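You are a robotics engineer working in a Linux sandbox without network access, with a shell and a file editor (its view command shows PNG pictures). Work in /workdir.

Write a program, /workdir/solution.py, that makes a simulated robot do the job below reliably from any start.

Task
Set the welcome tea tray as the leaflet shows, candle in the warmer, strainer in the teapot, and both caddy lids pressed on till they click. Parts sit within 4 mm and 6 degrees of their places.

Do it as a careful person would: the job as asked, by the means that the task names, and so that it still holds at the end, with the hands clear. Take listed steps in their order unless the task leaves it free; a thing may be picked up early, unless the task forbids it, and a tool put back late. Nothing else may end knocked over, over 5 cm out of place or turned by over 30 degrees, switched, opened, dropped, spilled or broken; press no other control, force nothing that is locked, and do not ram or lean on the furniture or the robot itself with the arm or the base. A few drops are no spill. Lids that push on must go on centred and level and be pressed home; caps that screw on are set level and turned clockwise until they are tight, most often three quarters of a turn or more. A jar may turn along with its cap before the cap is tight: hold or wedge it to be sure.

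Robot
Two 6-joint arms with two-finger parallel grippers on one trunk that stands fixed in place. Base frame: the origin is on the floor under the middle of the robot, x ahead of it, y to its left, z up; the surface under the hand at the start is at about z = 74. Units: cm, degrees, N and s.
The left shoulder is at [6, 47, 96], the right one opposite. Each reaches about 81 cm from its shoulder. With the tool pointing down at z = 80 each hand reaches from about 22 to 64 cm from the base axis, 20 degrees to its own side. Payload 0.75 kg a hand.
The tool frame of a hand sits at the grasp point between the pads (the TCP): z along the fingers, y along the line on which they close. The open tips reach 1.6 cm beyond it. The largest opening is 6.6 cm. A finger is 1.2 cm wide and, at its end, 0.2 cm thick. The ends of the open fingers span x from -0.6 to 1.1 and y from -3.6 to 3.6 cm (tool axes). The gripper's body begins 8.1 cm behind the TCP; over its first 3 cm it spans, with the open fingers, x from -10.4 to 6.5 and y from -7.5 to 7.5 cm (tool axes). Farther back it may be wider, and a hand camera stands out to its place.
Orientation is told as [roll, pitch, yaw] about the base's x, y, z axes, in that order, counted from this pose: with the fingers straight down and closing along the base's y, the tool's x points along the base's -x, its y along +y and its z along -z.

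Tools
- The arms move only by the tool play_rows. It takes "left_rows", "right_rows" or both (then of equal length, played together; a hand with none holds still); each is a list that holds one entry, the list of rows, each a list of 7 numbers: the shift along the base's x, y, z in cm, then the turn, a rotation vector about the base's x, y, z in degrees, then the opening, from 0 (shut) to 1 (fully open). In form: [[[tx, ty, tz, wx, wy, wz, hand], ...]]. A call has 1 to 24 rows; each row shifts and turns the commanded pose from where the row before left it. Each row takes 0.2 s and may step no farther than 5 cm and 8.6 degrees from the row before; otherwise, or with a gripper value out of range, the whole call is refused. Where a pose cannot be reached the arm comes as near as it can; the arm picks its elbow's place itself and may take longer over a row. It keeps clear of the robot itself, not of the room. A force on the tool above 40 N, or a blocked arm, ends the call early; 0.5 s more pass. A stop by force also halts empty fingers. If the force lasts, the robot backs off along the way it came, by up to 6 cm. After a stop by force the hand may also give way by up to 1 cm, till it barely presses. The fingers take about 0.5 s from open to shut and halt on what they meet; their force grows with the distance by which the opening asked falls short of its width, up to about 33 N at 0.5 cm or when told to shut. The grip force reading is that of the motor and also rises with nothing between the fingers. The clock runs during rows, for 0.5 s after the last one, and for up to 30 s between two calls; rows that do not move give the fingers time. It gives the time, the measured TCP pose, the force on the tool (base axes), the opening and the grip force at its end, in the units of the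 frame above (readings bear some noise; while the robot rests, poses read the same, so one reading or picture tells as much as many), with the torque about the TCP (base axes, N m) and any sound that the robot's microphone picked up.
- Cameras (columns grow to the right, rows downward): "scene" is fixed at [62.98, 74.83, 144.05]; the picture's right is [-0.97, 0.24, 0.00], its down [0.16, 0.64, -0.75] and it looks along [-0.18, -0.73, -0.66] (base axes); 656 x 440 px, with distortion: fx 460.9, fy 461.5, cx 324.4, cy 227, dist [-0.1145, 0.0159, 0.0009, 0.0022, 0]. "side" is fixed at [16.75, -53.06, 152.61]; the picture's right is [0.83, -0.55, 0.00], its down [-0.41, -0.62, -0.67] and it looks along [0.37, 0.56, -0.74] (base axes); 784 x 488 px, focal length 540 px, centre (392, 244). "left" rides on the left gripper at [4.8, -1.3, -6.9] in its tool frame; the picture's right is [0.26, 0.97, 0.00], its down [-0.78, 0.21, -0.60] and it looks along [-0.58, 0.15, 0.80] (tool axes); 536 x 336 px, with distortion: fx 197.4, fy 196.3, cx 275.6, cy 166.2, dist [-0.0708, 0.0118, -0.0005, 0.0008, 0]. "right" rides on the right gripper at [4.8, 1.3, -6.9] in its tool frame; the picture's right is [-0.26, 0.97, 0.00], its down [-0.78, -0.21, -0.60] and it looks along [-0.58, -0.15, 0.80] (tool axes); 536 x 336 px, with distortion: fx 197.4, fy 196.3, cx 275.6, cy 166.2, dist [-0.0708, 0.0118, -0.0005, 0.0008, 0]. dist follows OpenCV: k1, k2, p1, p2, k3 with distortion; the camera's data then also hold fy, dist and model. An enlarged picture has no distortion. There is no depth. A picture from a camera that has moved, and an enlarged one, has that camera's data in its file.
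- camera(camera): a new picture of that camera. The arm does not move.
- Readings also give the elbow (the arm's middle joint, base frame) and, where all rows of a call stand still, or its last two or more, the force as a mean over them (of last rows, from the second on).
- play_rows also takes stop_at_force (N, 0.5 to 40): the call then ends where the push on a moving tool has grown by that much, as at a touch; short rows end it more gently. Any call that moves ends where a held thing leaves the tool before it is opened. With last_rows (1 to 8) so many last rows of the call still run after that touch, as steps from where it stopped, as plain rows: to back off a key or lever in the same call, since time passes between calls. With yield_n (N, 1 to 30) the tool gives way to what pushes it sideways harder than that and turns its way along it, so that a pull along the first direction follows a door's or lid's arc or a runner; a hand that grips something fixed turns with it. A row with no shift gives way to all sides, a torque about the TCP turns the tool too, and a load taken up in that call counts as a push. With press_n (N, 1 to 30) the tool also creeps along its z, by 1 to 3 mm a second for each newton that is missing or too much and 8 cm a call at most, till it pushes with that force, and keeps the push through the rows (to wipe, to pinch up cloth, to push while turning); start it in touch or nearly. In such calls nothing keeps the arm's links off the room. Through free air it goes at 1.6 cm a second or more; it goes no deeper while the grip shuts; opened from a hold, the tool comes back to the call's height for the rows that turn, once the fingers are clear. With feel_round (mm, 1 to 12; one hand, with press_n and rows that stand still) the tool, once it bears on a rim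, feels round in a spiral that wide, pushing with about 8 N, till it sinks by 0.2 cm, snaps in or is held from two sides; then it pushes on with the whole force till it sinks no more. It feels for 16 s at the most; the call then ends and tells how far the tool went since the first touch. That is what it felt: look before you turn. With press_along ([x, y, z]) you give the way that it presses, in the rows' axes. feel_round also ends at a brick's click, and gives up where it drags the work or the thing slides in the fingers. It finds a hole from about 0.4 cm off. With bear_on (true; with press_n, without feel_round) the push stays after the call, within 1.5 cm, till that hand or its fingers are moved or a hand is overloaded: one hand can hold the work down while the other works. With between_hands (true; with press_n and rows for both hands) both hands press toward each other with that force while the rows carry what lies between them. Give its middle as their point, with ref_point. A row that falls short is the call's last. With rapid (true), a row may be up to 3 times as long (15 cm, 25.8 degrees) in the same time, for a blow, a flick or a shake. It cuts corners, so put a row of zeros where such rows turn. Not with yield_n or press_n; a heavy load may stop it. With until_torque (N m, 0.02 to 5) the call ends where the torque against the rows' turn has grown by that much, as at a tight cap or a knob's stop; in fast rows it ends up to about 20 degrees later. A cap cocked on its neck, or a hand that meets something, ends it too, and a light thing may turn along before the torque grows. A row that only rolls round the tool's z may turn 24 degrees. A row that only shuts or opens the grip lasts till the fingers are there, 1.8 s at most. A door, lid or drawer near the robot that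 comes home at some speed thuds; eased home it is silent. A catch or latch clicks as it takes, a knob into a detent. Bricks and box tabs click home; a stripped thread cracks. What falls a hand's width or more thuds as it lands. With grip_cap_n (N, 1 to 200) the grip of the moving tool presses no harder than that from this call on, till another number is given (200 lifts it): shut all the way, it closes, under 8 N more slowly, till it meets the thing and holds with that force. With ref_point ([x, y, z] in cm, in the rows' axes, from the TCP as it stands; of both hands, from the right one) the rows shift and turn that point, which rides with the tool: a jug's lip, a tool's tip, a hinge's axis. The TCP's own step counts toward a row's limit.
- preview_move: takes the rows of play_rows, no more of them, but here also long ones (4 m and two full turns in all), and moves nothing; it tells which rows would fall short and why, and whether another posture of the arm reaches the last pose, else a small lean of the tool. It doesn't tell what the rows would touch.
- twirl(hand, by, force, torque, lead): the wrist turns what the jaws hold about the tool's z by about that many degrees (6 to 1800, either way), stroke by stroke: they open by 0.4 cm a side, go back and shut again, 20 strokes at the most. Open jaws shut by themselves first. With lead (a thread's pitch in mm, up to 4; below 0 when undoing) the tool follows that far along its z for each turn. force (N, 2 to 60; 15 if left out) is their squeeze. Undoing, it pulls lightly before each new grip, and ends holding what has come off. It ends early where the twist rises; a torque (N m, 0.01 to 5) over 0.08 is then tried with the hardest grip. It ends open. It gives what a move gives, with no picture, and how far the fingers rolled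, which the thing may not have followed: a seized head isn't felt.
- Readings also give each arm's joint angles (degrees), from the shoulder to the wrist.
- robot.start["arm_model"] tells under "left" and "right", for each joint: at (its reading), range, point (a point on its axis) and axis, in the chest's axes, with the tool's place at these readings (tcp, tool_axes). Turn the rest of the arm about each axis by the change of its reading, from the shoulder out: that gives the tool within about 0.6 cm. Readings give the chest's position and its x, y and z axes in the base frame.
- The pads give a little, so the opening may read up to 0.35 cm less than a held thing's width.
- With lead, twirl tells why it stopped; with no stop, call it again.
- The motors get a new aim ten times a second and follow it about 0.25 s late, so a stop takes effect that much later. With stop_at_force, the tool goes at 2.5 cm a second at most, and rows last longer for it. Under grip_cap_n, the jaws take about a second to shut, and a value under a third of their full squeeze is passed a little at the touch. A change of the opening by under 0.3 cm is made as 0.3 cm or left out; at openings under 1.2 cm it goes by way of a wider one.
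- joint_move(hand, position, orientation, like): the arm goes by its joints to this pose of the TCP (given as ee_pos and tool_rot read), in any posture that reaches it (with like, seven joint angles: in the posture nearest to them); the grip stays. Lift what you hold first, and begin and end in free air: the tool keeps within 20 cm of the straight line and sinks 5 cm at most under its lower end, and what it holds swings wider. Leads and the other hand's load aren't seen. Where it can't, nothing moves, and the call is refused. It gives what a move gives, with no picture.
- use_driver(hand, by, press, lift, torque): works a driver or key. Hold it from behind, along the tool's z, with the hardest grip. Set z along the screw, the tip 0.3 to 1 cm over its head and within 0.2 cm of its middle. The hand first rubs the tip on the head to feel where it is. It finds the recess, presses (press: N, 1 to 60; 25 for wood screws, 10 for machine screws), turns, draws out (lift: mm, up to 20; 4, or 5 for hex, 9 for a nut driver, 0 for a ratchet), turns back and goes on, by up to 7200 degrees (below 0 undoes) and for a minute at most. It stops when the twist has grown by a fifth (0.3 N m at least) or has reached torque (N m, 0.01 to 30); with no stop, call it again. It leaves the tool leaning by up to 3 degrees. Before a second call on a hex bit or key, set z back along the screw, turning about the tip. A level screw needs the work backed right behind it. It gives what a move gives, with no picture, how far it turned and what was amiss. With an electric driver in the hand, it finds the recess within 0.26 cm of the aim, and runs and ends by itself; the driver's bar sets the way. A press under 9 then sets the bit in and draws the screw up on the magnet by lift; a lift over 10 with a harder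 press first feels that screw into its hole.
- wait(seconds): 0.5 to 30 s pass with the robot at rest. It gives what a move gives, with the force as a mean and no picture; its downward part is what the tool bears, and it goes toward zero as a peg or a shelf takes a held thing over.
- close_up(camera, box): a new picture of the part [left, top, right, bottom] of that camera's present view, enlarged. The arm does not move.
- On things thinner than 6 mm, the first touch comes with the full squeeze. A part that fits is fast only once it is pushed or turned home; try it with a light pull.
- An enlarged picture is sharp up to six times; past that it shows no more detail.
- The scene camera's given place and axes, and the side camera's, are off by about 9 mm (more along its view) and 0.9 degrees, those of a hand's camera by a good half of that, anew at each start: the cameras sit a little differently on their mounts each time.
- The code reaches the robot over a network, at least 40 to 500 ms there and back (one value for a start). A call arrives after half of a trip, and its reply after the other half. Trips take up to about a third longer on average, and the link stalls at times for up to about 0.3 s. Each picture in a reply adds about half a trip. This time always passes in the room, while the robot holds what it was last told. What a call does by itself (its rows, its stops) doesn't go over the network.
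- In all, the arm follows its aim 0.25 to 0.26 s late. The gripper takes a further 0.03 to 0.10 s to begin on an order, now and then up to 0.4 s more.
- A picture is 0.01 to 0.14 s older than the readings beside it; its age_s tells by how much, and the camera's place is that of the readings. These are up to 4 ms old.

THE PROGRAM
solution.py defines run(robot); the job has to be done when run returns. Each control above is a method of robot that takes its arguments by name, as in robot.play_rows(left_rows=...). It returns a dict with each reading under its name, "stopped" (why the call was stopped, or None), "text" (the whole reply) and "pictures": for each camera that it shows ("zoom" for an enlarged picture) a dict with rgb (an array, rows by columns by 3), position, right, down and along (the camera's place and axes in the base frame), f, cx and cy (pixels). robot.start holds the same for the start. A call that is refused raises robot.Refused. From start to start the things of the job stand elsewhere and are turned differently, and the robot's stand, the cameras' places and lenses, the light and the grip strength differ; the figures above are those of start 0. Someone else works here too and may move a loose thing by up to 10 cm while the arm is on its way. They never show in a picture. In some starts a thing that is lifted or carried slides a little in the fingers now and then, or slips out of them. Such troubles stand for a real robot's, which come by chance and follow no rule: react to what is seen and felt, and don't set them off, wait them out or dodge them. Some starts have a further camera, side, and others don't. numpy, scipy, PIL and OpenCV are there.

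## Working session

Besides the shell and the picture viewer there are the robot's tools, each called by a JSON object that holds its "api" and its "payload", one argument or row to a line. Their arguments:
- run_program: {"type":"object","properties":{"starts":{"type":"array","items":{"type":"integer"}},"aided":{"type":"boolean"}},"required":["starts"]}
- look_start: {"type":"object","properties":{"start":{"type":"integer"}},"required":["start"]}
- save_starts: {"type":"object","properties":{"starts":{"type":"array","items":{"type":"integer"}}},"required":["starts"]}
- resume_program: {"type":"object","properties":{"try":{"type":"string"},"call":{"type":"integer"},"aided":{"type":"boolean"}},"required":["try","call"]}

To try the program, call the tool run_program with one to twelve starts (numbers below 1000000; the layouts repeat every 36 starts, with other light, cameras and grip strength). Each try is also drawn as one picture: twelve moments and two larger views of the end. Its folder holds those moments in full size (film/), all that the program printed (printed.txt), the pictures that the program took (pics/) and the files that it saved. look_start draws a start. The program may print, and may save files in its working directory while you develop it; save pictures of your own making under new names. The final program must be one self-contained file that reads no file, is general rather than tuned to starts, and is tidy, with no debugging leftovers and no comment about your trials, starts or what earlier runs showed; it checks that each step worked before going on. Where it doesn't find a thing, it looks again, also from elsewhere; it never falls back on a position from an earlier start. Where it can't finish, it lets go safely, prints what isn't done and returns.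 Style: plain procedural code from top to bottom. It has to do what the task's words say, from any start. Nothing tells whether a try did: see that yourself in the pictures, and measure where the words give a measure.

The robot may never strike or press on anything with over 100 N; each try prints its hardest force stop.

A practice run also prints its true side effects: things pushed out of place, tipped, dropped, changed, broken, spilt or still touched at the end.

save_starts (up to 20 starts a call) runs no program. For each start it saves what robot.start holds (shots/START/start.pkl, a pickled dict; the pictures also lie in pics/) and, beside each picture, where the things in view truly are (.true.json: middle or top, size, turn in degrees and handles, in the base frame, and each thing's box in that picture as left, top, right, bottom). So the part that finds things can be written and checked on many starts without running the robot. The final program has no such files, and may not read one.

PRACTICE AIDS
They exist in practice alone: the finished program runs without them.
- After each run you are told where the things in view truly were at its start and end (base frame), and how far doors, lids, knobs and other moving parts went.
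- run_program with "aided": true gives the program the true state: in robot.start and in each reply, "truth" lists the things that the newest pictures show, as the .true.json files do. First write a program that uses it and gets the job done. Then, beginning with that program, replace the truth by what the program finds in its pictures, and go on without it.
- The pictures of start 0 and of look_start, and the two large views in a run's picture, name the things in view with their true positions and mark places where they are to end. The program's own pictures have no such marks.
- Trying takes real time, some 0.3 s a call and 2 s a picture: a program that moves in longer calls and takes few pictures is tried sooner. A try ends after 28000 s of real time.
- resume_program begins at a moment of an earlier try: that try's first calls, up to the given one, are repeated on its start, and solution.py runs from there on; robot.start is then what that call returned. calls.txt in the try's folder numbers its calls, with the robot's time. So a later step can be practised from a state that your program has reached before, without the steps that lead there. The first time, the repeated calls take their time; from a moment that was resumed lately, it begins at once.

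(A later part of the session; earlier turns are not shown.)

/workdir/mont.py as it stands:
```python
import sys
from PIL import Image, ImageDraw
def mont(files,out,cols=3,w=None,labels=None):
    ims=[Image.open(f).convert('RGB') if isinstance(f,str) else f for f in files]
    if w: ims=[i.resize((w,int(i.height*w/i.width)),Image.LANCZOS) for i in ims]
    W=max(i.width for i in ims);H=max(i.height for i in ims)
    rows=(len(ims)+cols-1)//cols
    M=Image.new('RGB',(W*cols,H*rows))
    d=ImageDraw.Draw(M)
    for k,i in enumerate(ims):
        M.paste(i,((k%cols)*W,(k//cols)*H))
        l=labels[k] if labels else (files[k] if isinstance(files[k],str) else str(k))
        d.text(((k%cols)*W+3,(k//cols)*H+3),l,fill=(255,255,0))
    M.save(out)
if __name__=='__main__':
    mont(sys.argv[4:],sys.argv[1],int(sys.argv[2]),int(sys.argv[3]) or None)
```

```bash
cd /workdir; ls; wc -l src/*; cat build.py dev.py; for s in 1 5 19; do echo == $s; cat runs/009_start$s/log.txt; done
```

```text
build.py
dev.py
exp1.py
exp2.py
exp3.py
fitprof.py
geo_fit.py
kin.py
lay.py
mont.py
old
pics
runs
shots
solution.py
src
start0
   76 src/a_base.py
  169 src/b_shapes.py
  226 src/c_edges.py
  189 src/d_arms.py
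  133 src/e_world.py
  187 src/f_find.py
   60 src/h_survey.py
 1040 total
import glob,sys
parts=[open(f).read() for f in sorted(glob.glob('/workdir/src/[a-y]_*.py'))]
s=''.join(parts)
for extra in sys.argv[1:]: s+='\n\n'+open(extra).read()
open('/workdir/solution.py','w').write(s); compile(s,'solution.py','exec'); print(len(s.split('\n')),'lines')
import glob,json,pickle,time,os,sys
for _f in sorted(glob.glob('/workdir/src/[a-y]_*.py')): exec(compile(open(_f).read(),_f,'exec'))
from mont import mont
from PIL import Image
np.set_printoptions(precision=2,suppress=True,linewidth=220)
KIND={'welcome tea tray':'tray','teapot warmer':'warmer','warmer candle':'candle','steel warmer ring':'ring','green teapot':'teapot','tea strainer':'strainer','teapot lid':'lid','white tea cup':'cup','milk portion':'milk','green tea caddy':'caddy','red tea caddy':'caddy','caddy lid':'cap'}
def load_pic(path):
    d=json.load(open(path[:-4]+'.json')); d['rgb']=cv2.imread(path)[:,:,::-1].copy(); return d
def load(path): return make_view(load_pic(path))
def from_truth(L):
    out=[]
    for t in L:
        if t['name'] not in KIND: continue
        k=KIND[t['name']]; x,y,z=t['centre']; T=upright(x,y,t['foot_top_z'][0],t['yaw'])
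        if k=='teapot': T[:3,3]-=T[:3,0]*0.5
        nm=t['name'].split()[0] if k=='caddy' else k
        if k in('cup','milk','cap'): nm+=' %d'%(1+sum(o['kind']==k for o in out))
        out.append(dict(kind=k,name=nm,pose=T))
    return out
def truth(s):
    from lay import things
    return from_truth(things(s%36))
def draw(view,things,zoom=2,crop=None,dots=True):
    im=cv2.resize(view['rgb'],None,fx=zoom,fy=zoom,interpolation=cv2.INTER_CUBIC)
    for t in things:
        P,N=outline(view,t,things,5 if dots else 4)
        if not len(P): continue
        for u in (project(view,P)+.5)*zoom-.5: cv2.circle(im,(int(u[0]*16),int(u[1]*16)),12,(255,0,255),-1,cv2.LINE_AA,4)
    if crop is not None: im=im[int(crop[1]*zoom):int(crop[3]*zoom),int(crop[0]*zoom):int(crop[2]*zoom)]
    return Image.fromarray(im)
ON=[.1,.1,.02,.05,.05,.01]
== 1
real 132.72407579421997
arrive [ 0.15 -0.19 -0.58] sag [ 0.02  0.95  0.81  0.18 -0.37 -0.4 ] q [34.87 22.33 87.24 -0.41 70.95  0.9 ]
   [0, 0, -2] [ 0.07 -0.1   0.01] [ 0.05 -0.05 -0.26] [-0.24  0.05  0.14] [-0.14  0.09 -0.26] [0.16 0.01 0.3 ] turn 0.4
   [0.1, 0, 0] [0.13 0.01 0.08] [-0.19 -0.11 -0.34] [-0.02  0.   -0.07] turn 0.3
   [0, -0.15, 0] [-0.06  0.11  0.1 ] [-0.03  0.02 -0.16] [-0.11 -0.22 -0.08] [ 0.07 -0.11 -0.07] [0.11 0.17 0.31] turn 0.6
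   [0, 0, -1.2] [-0.04  0.02 -0.05] turn 1.3
   [0, 0, 1.2] [-0.04  0.04 -0.07] [ 0.07 -0.12  0.  ] [ 0.06 -0.14 -0.13] [0.12 0.06 0.2 ] [-0.11 -0.03 -0.07] turn 0.3
arrive [0.1  0.1  0.96] sag [-0.15  0.33  0.51  0.06  0.02 -0.14] q [ 35.72  44.07  47.4    6.8   80.21 -43.1 ]
   [0, 0, -2] [-0.17 -0.13 -1.14] [0.07 0.17 0.09] [-0.14 -0.01  0.02] [-0.03  0.07 -0.03] [-0.07  0.03  0.02] turn 0.5
   [0.1, 0, 0] [ 0.09 -0.08 -0.06] [ 0.11 -0.15 -0.01] [ 0.02  0.   -0.05] turn 0.4
   [0, -0.15, 0] [-0.12  0.03  0.04] [0.03 0.   0.03] turn 0.4
   [0, 0, -1.2] [0.14 0.09 0.32] [-0.09 -0.05 -0.16] [0.02 0.05 0.18] [-0.03 -0.07 -0.11] [0.05 0.07 0.11] turn 0.4
   [0, 0, 1.2] [-0.12 -0.1  -0.45] [0.09 0.04 0.17] [-0.14 -0.13 -0.13] [0.2  0.08 0.07] [-0.05 -0.06 -0.03] turn 0.2
arrive [ 0.13 -0.06  0.11] sag [-0.17  1.26  0.94 -0.09 -0.19  0.07] q [37.88 49.24 45.71  0.03 49.84  0.42]
   [0, 0, -2] [ 0.03 -0.    0.07] turn 0.3
   [0.1, 0, 0] [ 0.02  0.14 -0.02] [-0.07  0.04 -0.09] [ 0.17 -0.04  0.38] [-0.11 -0.21 -0.33] [ 0.05 -0.03 -0.11] turn 0.8
   [0, -0.15, 0] [-0.08  0.13 -0.2 ] [-0.05  0.09  0.04] [-0.   -0.01  0.03] turn 0.7
   [0, 0, -1.2] [ 0.   -0.11  0.2 ] [ 0.11 -0.05  0.04] [ 0.05 -0.11 -0.17] [-0.12 -0.08 -0.23] [0.13 0.25 0.52] turn 0.6
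   [0, 0, 1.2] [-0.15  0.1  -0.27] [-0.08  0.14  0.15] [0.07 0.11 0.25] [-0.07 -0.12 -0.33] [0.03 0.08 0.07] turn 0.6
arrive [ 0.17 -0.15  0.21] sag [ 0.1   1.2   0.99 -0.18 -0.44  0.08] q [34.81 53.05 46.23  0.11 28.31  0.29]
   [0, 0, -2] [-0.03 -0.27 -0.29] [ 0.14 -0.1   0.04] [-0.05  0.1   0.04] [-0.09  0.12 -0.03] [-0.15  0.07 -0.28] turn 1.1
   [0.1, 0, 0] [ 0.02 -0.11  0.1 ] [ 0.06 -0.13 -0.14] [ 0.15 -0.01  0.13] [-0.16 -0.05 -0.27] [-0.    0.02  0.14] turn 0.8
   [0, -0.15, 0] [-0.12  0.1  -0.22] [0.02 0.1  0.07] [-0.   -0.11  0.14] [0.2  0.02 0.27] [ 0.01 -0.04 -0.08] turn 0.6
   [0, 0, -1.2] [ 0.02 -0.02  0.11] turn 0.8
   [0, 0, 1.2] [-0.1  -0.06 -0.36] [-0.06  0.17  0.09] [-0.08  0.07  0.02] [-0.09  0.09  0.05] [0.05 0.15 0.19] turn 0.6
real 428.1422109603882 cpu 1.224222881
== 5
real 127.84197950363159
arrive [ 0.03 -0.31 -0.48] sag [-0.03  1.11  0.54 -0.17 -0.14  0.61] q [34.5  22.11 87.4   0.32 71.23 -0.96]
   [0, 0, -2] [ 0.03 -0.15 -0.03] [ 0.1   0.01 -0.18] [0.04 0.17 0.33] [-0.2   0.03 -0.2 ] [0.07 0.16 0.27] turn 0.4
   [0.1, 0, 0] [-0.05 -0.05 -0.15] [ 0.07 -0.03  0.15] [ 0.05 -0.14 -0.16] [ 0.09 -0.12  0.03] [-0.01 -0.05 -0.1 ] turn 0.1
   [0, -0.15, 0] [-0.16  0.   -0.  ] [-0.01  0.13 -0.06] [-0.07  0.07  0.13] [ 0.08 -0.15 -0.14] [ 0.23 -0.08  0.31] turn 0.6
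   [0, 0, -1.2] [ 0.01 -0.05 -0.23] [-0.1   0.03 -0.01] [-0.09  0.1  -0.09] [0.01 0.13 0.27] [-0.12 -0.03 -0.3 ] turn 1.9
   [0, 0, 1.2] [ 0.16 -0.06  0.24] [-0.06 -0.17 -0.24] [0.24 0.04 0.36] [-0.06  0.07 -0.08] [-0.18  0.05 -0.07] turn 0.4
arrive [ 0.18 -0.11  0.22] sag [-0.24  1.09  0.26  0.14  0.09 -0.51] q [ 35.43  44.71  47.6    7.03  80.04 -43.9 ]
   [0, 0, -2] [ 0.01 -0.09 -0.45] [-0.1  -0.13 -0.38] [0.22 0.21 0.37] [-0.13 -0.12 -0.09] [-0.    0.02  0.07] turn 0.8
   [0.1, 0, 0] [-0.02  0.08  0.05] [-0.01  0.03 -0.15] [-0.15 -0.07 -0.17] [ 0.08  0.06 -0.13] [ 0.01 -0.1   0.14] turn 1.1
   [0, -0.15, 0] [ 0.11 -0.17 -0.  ] [ 0.15 -0.14 -0.09] [ 0.07 -0.07  0.06] [ 0.1  -0.01  0.01] [-0.21 -0.1  -0.04] turn 1.2
   [0, 0, -1.2] [0.13 0.13 0.2 ] [-0.01  0.04  0.11] turn 1.4
   [0, 0, 1.2] [-0.14 -0.04 -0.59] [0.09 0.15 0.37] [-0.21 -0.08 -0.12] [ 0.09 -0.11  0.05] [ 0.18 -0.04  0.05] turn 1.2
arrive [ 0.14 -0.21 -0.4 ] sag [-0.19  1.56  1.11 -0.32 -0.64  0.31] q [37.83 49.25 46.63 -0.17 49.04  0.21]
   [0, 0, -2] [0.06 0.16 0.45] [-0.02 -0.01 -0.05] turn 1.3
   [0.1, 0, 0] [-0.05  0.14  0.01] [-0.14  0.04 -0.35] [ 0.13 -0.04  0.31] [-0.11 -0.15 -0.29] [0.21 0.   0.28] turn 0.8
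   [0, -0.15, 0] [-0.13 -0.08 -0.47] [-0.02  0.06  0.11] [-0.07  0.09 -0.15] [-0.1  -0.1  -0.23] [0.18 0.15 0.49] turn 1.0
   [0, 0, -1.2] [-0.13 -0.11 -0.35] [-0.    0.01  0.09] turn 0.5
   [0, 0, 1.2] [-0.06 -0.04 -0.24] [0.09 0.07 0.34] [ 0.03 -0.02 -0.14] [-0.19 -0.11 -0.27] [0.19 0.16 0.42] turn 1.8
arrive [ 0.13 -0.36 -0.02] sag [ 0.1   1.27  1.24  0.31 -0.65 -0.23] q [34.66 52.85 46.93  0.41 28.03 -0.29]
   [0, 0, -2] [ 0.2  -0.49 -0.46] [-0.01  0.31  0.21] [-0.26  0.26 -0.14] [0.04 0.06 0.36] [ 0.06 -0.03  0.02] turn 0.3
   [0.1, 0, 0] [-0.02 -0.05 -0.03] [-0.02  0.05  0.05] turn 0.6
   [0, -0.15, 0] [-0.05  0.03 -0.1 ] [0.07 0.02 0.09] [ 0.01 -0.13 -0.28] [0.21 0.   0.42] [-0.16 -0.11 -0.27] turn 0.9
   [0, 0, -1.2] [0.1  0.03 0.29] [-0.03 -0.07 -0.16] [-0.01  0.1   0.  ] [-0.03  0.04 -0.03] turn 1.3
   [0, 0, 1.2] [-0.19  0.04 -0.45] [0.12 0.16 0.4 ] [-0.09 -0.08 -0.17] [0.05 0.03 0.23] [-0.   -0.09 -0.07] turn 0.6
real 456.53362464904785 cpu 1.249760793
== 19
real 126.12327241897583
arrive [-0.1  -0.11 -0.47] sag [-0.13  0.88  0.77 -0.08 -0.39 -0.49] q [34.8  22.1  87.39  0.31 71.23  0.7 ]
   [0, 0, -2] [ 0.07  0.03 -0.01] [0.01 0.03 0.08] turn 0.3
   [0.1, 0, 0] [-0.09  0.02 -0.18] [0.02 0.08 0.21] [ 0.08 -0.03 -0.13] [ 0.03 -0.14  0.05] [ 0.02 -0.01 -0.03] turn 0.2
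   [0, -0.15, 0] [-0.08  0.08 -0.02] [0.06 0.15 0.25] [-0.04 -0.01  0.06] turn 0.2
   [0, 0, -1.2] [-0.03 -0.04 -0.07] [0.12 0.09 0.31] [-0.06 -0.04 -0.18] [0.09 0.05 0.14] [-0.06 -0.11 -0.11] turn 1.7
   [0, 0, 1.2] [-0.    0.01  0.07] turn 0.3
arrive [ 0.01 -0.03  0.26] sag [-0.05  0.64  0.83  0.02 -0.31 -0.01] q [ 35.62  44.34  48.19   6.92  79.72 -43.01]
   [0, 0, -2] [-0.1  -0.09 -0.49] [ 0.06  0.03 -0.04] [ 0.04 -0.04  0.05] [-0.07 -0.07 -0.2 ] [-0.08  0.01  0.13] turn 0.6
   [0.1, 0, 0] [-0.15  0.08 -0.32] [-0.12  0.1  -0.05] [0.1  0.08 0.2 ] [-0.18 -0.15 -0.39] [0.31 0.17 0.68] turn 1.3
   [0, -0.15, 0] [-0.18 -0.08 -0.19] [ 0.05 -0.03 -0.09] [ 0.05 -0.06 -0.08] [ 0.04 -0.07 -0.08] [-0.    0.01  0.17] turn 0.3
   [0, 0, -1.2] [-0.22 -0.06 -0.21] [-0.08 -0.06 -0.12] [ 0.02 -0.    0.07] turn 1.1
   [0, 0, 1.2] [ 0.02  0.05 -0.05] turn 0.4
arrive [ 0.13 -0.07 -0.07] sag [-0.11  1.09  1.48 -0.06 -0.89  0.16] q [37.91 49.07 46.46 -0.08 49.05  0.21]
   [0, 0, -2] [-0.   -0.01  0.01] turn 1.4
   [0.1, 0, 0] [-0.09  0.08  0.05] [0.03 0.03 0.02] turn 1.3
   [0, -0.15, 0] [-0.02 -0.12 -0.18] [-0.01  0.   -0.07] turn 1.5
   [0, 0, -1.2] [0.13 0.18 0.43] [-0.06  0.1  -0.1 ] [-0.1  -0.11 -0.22] [0.17 0.03 0.28] [ 0.11 -0.05  0.08] turn 0.6
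   [0, 0, 1.2] [-0.1  -0.08 -0.26] [0.06 0.09 0.37] [-0.12 -0.01 -0.25] [-0.11  0.09  0.05] [0.14 0.16 0.25] turn 1.8
arrive [ 0.12 -0.19 -0.03] sag [ 0.22  1.19  1.1  -0.09 -0.24 -0.01] q [34.8  53.26 46.04  0.12 28.73  0.42]
   [0, 0, -2] [ 0.17 -0.2  -0.01] [ 0.06 -0.13 -0.06] [-0.16  0.14 -0.06] [-0.01  0.14  0.09] [-0.06  0.08 -0.01] turn 1.4
   [0.1, 0, 0] [-0.03  0.    0.  ] turn 1.2
   [0, -0.15, 0] [ 0.1  -0.11 -0.11] [ 0.03 -0.13 -0.17] [0.06 0.   0.41] [-0.04  0.05  0.14] [-0.06  0.17 -0.1 ] turn 1.5
   [0, 0, -1.2] [-0.12 -0.02 -0.22] [ 0.1  -0.03  0.13] [ 0.13 -0.06  0.1 ] [-0.17  0.09 -0.22] [-0.07  0.05 -0.02] turn 0.3
   [0, 0, 1.2] [0.05 0.05 0.1 ] [ 0.02 -0.02  0.13] [ 0.02 -0.04  0.07] turn 0.9
real 375.6519856452942 cpu 1.149938121
```

```bash
cd /workdir; cat src/a_base.py src/b_shapes.py
```

```text
import functools

import cv2
import numpy as np
from scipy.spatial.transform import Rotation

# Units: cm, degrees, N. Poses are 4 x 4 matrices in the base frame.

TABLE = 74.0
UP = np.array([0.0, 0.0, 1.0])


# ------------------------------------------------------------------ poses

def pose(R=np.eye(3), p=(0, 0, 0)):
    T = np.zeros(np.shape(R)[:-2] + (4, 4))
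    T[..., :3, :3], T[..., :3, 3], T[..., 3, 3] = R, p, 1
    return T


def rot(axis, degrees):
    c, s = np.cos(np.radians(degrees)), np.sin(np.radians(degrees))
    i, j, k = (0, 1, 2) if axis == "z" else (2, 0, 1)
    R = np.zeros(np.shape(degrees) + (3, 3))
    R[..., i, i], R[..., i, j], R[..., j, i], R[..., j, j], R[..., k, k] = c, -s, s, c, 1
    return R


def inverse(T):
    return pose(T[:3, :3].T, -T[:3, :3].T @ T[:3, 3])


def apply(T, points):
    """Points moved by one pose, or a list of points moved by each of several poses."""
    return points @ T[..., :3, :3].swapaxes(-1, -2) + (T[:3, 3] if T.ndim == 2 else T[..., None, :3, 3])


def nudged(T, step):
    """T shifted by step[:3] and turned about its own origin by the rotation vector step[3:]."""
    return pose(Rotation.from_rotvec(step[3:], degrees=True).as_matrix() @ T[:3, :3], T[:3, 3] + step[:3])


def difference(A, B):
    """The step that takes B to A."""
    return np.r_[A[:3, 3] - B[:3, 3], Rotation.from_matrix(A[:3, :3] @ B[:3, :3].T).as_rotvec(degrees=True)]


def unit(v):
    return v / (np.linalg.norm(v, axis=-1, keepdims=True) + 1e-12)


def heading(v):
    return np.degrees(np.arctan2(v[1], v[0]))


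def wrap(degrees):
    return (degrees + 180) % 360 - 180


def lean(T):
    return np.degrees(np.arccos(np.clip(T[2, 2], -1, 1)))


def upright(x, y, z=TABLE, yaw=0.0):
    return pose(rot("z", yaw), (x, y, z))



def raised(T, height):
    return pose(T[..., :3, :3], T[..., :3, 3] + UP * height)


def levelled(T):
    """T turned about its origin, the shortest way, till its z points up."""
    turn = unit(np.cross(T[:3, 2], UP)) * lean(T)
    return nudged(T, np.r_[0, 0, 0, turn])

# ------------------------------------------------------------------ the parts
# Cross sections as (radius, height over the foot), from the foot's middle outward and up.
# A third number marks a corner that shows as a circle in pictures.

PROFILES = {
    "warmer": [(0, 0), (4.5, 0), (4.59, 0.08, 1), (4.59, 4.12, 1), (4.53, 4.2), (4.24, 4.2, 1), (4.22, 4.1),
               (4.22, 0.8, 1), (2.02, 0.8, 1), (2.0, 0.4, 1), (0, 0.4)],
    "candle": [(0, 0), (1.82, 0), (1.89, 0.05, 1), (1.89, 1.6, 1), (0, 1.6)],
    "ring": [(3.9, 0), (4.1, 0), (4.1, 0.7), (4.6, 0.7), (4.6, 0.87, 1), (3.35, 0.87, 1), (3.35, 1.7, 1),
             (3.16, 1.7, 1), (3.1, 1.6), (3.1, 0.87, 1), (1.98, 0.87, 1), (1.98, 0.7), (3.9, 0.7)],
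    "teapot": [(0, 0), (3.0, 0), (3.0, 0.8), (3.9, 1.5), (4.54, 2.5), (4.78, 3.6), (4.66, 4.75), (4.15, 5.82),
               (3.46, 6.65), (3.0, 6.93), (3.0, 7.4, 1), (2.56, 7.4, 1), (2.56, 6.5), (4.2, 3.6), (2.6, 1.0), (0, 1.0)],
    "strainer": [(0, 0), (2.25, 0), (2.35, 0.18, 1), (2.35, 4.0), (3.0, 4.0), (3.0, 4.18, 1), (2.46, 4.18),
                 (2.46, 5.0, 1), (2.19, 5.0, 1), (2.19, 0.2), (0, 0.2)],
    "lid": [(0, 0), (2.1, 0), (2.1, 0.7), (2.7, 0.7, 1), (2.7, 1.0, 1), (0.72, 1.6), (0.8, 2.8, 1), (0.5, 3.1, 1),
            (0, 3.1)],
    "caddy": [(0, 0), (2.12, 0), (2.19, 0.08, 1), (2.19, 4.74, 1), (2.08, 4.76), (2.02, 5.9), (1.97, 6.0, 1), (0, 6.0)],
    "cap": [(2.15, 0), (2.35, 0, 1), (2.35, 1.46, 1), (2.21, 1.6, 1), (0, 1.6), (0, 1.4), (2.15, 1.4)],
    "cup": [(0, 0), (2.0, 0), (2.09, 0.1, 1), (2.09, 1.05), (2.68, 1.96), (2.89, 5.2, 1), (2.59, 5.2, 1), (2.4, 2.2),
            (1.8, 1.3), (0, 1.3)],
    "milk": [(0, 0), (1.35, 0, 1), (1.7, 2.42), (1.82, 2.42), (1.82, 2.5, 1), (0, 2.5)],
}
# The teapot's handle and spout as tubes in its x-z plane: (x, z, radius). The handle points along x.
TUBES = [[(4.3, 5.6, 0.5), (6.3, 5.9, 0.5), (7.4, 5.3, 0.5), (7.8, 4.2, 0.5), (7.3, 3.0, 0.5), (6.0, 2.4, 0.5),
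          (4.4, 2.2, 0.5)],
         [(-4.4, 3.4, 0.9), (-6.0, 4.8, 0.68), (-6.7, 7.0, 0.45)]]

# The tray: x along its length, from the warmer's end to the caddies' end.
TRAY_HALF, TRAY_RIM, TRAY_TOP, TRAY_DECK, TRAY_FLOOR = (14.6, 10.1), 0.55, 2.1, 1.56, 0.82
RECESSES = {"warmer": (-8.03, 3.6, 4.68), "green": (3.03, 5.03, 2.28), "red": (10.13, 5.03, 2.28),
            "cup 1": (2.02, -5.2, 2.19), "cup 2": (9.92, -5.2, 2.19),
            "milk 1": (-10.85, -6.2, 1.55), "milk 2": (-5.23, -6.2, 1.55)}
DOT = 1.62
GRAIN = 0.04

# A finger in the tool frame. Cross sections: z, x from and to, inner and outer face beyond half the opening.
FINGER = np.array([(1.6, -0.12, 0.98, -0.05, 0.15), (-3.3, -1.95, 1.9, 0.4, 2.4), (-4.7, -2.6, 2.9, 0.55, 2.85),
                   (-7.2, -2.3, 2.3, 0.7, 2.85)])
# Its three edges that the hand's camera sees against the background.
FINGER_EDGES = np.array([[(-0.14, -0.08, 1.6), (-2.32, 0.52, -4.43)], [(0.76, 0.18, 1.6), (1.52, 1.72, -2.06)],
                         [(-0.1, -0.07, 1.6), (1.0, -0.06, 1.6)]])
# The rest of the hand as balls (x, y, z, radius): rail, motor, wrist, camera, and the box on its stalk.
BALLS = np.array([(x, y, -8.4, 1.4) for x in (-1.7, 1.7) for y in np.linspace(-6.4, 6.4, 7)]
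                 + [(-1.3, 0, -11.5, 3.2), (0, 0, -15.5, 3.2), (0, 0, -20, 4.0)]
                 + [(5.3, y, -8.1, 1.1) for y in (-1.3, 1.3)]
                 + [(x, y, z, 1.4) for x, z in ((-5.5, -12), (-8, -11.7), (-10.1, -10.8)) for y in (-1.1, 1.1)])
OPEN = 6.6


def section(kind):
    return np.array([corner[:2] for corner in PROFILES[kind]], float)


@functools.cache
def extent(kind):
    """Radius and height of the upright cylinder that holds the thing."""
    if kind == "tray":
        return float(np.hypot(*TRAY_HALF)), TRAY_TOP
    radius, height = section(kind).max(0)
    return (8.4 if kind == "teapot" else radius), height


@functools.cache
def depth_table(kind):
    """Signed distance to the surface, by height and radius, with a border of 1 cm."""
    size = np.ceil((section(kind).max(0) + 2) / GRAIN).astype(int)
    full = np.zeros(size[::-1], np.uint8)
    cv2.fillPoly(full, [np.round((section(kind) + (0, 1)) / GRAIN).astype(np.int32)], 1)
    return (cv2.distanceTransform(1 - full, cv2.DIST_L2, 5) - cv2.distanceTransform(full, cv2.DIST_L2, 5)) * GRAIN


def tube_distance(tube, P):
    best = np.full(P.shape[:-1], np.inf)
    for (x0, z0, r0), (x1, z1, r1) in zip(tube, tube[1:]):
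        dx, dz = P[..., 0] - x0, P[..., 2] - z0
        t = np.clip((dx * (x1 - x0) + dz * (z1 - z0)) / ((x1 - x0) ** 2 + (z1 - z0) ** 2), 0, 1)
        gap = np.sqrt((dx - t * (x1 - x0)) ** 2 + P[..., 1] ** 2 + (dz - t * (z1 - z0)) ** 2)
        best = np.minimum(best, gap - r0 - t * (r1 - r0))
    return best


def distance(kind, P):
    """Signed distance from points, given in the thing's own frame, to its surface."""
    if kind == "tray":
        x, y, z = P[..., 0], P[..., 1], P[..., 2]
        out = np.maximum(abs(x) - TRAY_HALF[0], abs(y) - TRAY_HALF[1])
        hole = functools.reduce(np.maximum, [r - np.hypot(x - u, y - v) for u, v, r in RECESSES.values()])
        hollow = np.minimum(np.maximum(z - TRAY_DECK, np.minimum(hole, z - TRAY_FLOOR)), -out - TRAY_RIM)
        return np.maximum(np.maximum(out, z - TRAY_TOP), hollow)
    table = depth_table(kind)
    r, z = np.hypot(P[..., 0], P[..., 1]) / GRAIN, (P[..., 2] + 1) / GRAIN
    i, j = np.clip(z, 0, table.shape[0] - 1), np.minimum(r, table.shape[1] - 1)
    gap = table[np.rint(i).astype(int), np.rint(j).astype(int)] + np.hypot(z - i, r - j) * GRAIN * 0.8
    if kind == "teapot":
        for tube in TUBES:
            gap = np.minimum(gap, tube_distance(tube, P))
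    return gap


def circle(x, y, z, radius, step):
    a = np.linspace(0, 2 * np.pi, int(np.clip(2 * np.pi * radius / step, 10, 110)), endpoint=False)
    return (np.c_[x + radius * np.cos(a), y + radius * np.sin(a), np.full(len(a), z)],
            np.c_[-np.sin(a), np.cos(a), np.zeros(len(a))])


def along(a, b, step):
    count = int(np.clip(np.linalg.norm(np.subtract(b, a)) / step, 1, 60))
    return a + np.outer((np.arange(count) + 0.5) / count, np.subtract(b, a))


def tray_edges(eye, step):
    parts = []
    for name, (u, v, r) in RECESSES.items():
        parts += [circle(u, v, TRAY_DECK, r, step), circle(u, v, TRAY_FLOOR, r, step)]
        if name in ("green", "red"):
            parts.append(circle(u, v, TRAY_FLOOR + 0.02, DOT, step))
    corners = np.array([(1, 1), (-1, 1), (-1, -1), (1, -1), (1, 1)]) * TRAY_HALF
    for a, b in zip(corners, corners[1:]):
        facing = unit(a + b) @ (eye[:2] - a) > 0
        line = along(np.r_[a, 0 if facing else TRAY_TOP], np.r_[b, 0 if facing else TRAY_TOP], 1.5 * step)
        parts.append((line, np.tile(unit(np.r_[b - a, 0]), (len(line), 1))))
    return parts


def round_edges(kind, eye, step):
    parts = [circle(0, 0, corner[1], corner[0], step) for corner in PROFILES[kind] if len(corner) == 3]
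    points, reach, bearing = section(kind), np.hypot(eye[0], eye[1]), np.arctan2(eye[1], eye[0])
    top = points[:, 1].argmax()
    for k in range(1, top):
        a, b = points[k], points[k + 1]
        if b[1] - a[1] < 0.3:
            continue
        rz = along(a, b, step)
        slope = np.tile(unit(b - a), (len(rz), 1))
        if kind == "teapot" and 2 <= k <= top - 3:
            t = np.linalg.norm(rz - a, axis=1, keepdims=True) / np.linalg.norm(b - a)
            slope = unit((1 - t) * unit(b - points[k - 1]) + t * unit(points[k + 2] - a))
        cosine = (slope[:, 1] * rz[:, 0] - slope[:, 0] * (rz[:, 1] - eye[2])) / (slope[:, 1] * reach + 1e-9)
        rz, slope, cosine = (w[abs(cosine) < 0.98] for w in (rz, slope, cosine))
        for side in (-1, 1):
            c, s = np.cos(bearing + side * np.arccos(cosine)), np.sin(bearing + side * np.arccos(cosine))
            parts.append((np.c_[rz[:, 0] * c, rz[:, 0] * s, rz[:, 1]],
                          np.c_[slope[:, 0] * c, slope[:, 0] * s, slope[:, 1]]))
    for tube in TUBES if kind == "teapot" else []:
        for a, b in zip(tube, tube[1:]):
            xzr = along(a, b, step)
            middle = np.c_[xzr[:, 0], np.zeros(len(xzr)), xzr[:, 1]]
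            way = np.tile(unit(np.array([b[0] - a[0], 0, b[1] - a[1]])), (len(xzr), 1))
            across = unit(np.cross(way, middle - eye)) * xzr[:, 2:]
            parts += [(middle + across, way), (middle - across, way)]
    return parts



def finger_edges(step):
    parts = []
    for side in (-1, 1):
        for a, b in (FINGER_EDGES + (0, OPEN / 2, 0)) * (1, side, 1):
            line = along(a, b, step)
            parts.append((line, np.tile(unit(b - a), (len(line), 1))))
    return parts


def finger_sections(heights, width):
    """The corners of both fingers' cross sections at these heights: (finger, height, corner, xyz)."""
    x0, x1, y0, y1 = (np.interp(-heights, -FINGER[:, 0], FINGER[:, k]) for k in range(1, 5))
    corners = np.array([(x, y + width / 2, heights) for x, y in ((x0, y0), (x1, y0), (x1, y1), (x0, y1))])
    return np.array([corners.transpose(2, 0, 1) * (1, side, 1) for side in (-1, 1)])
```

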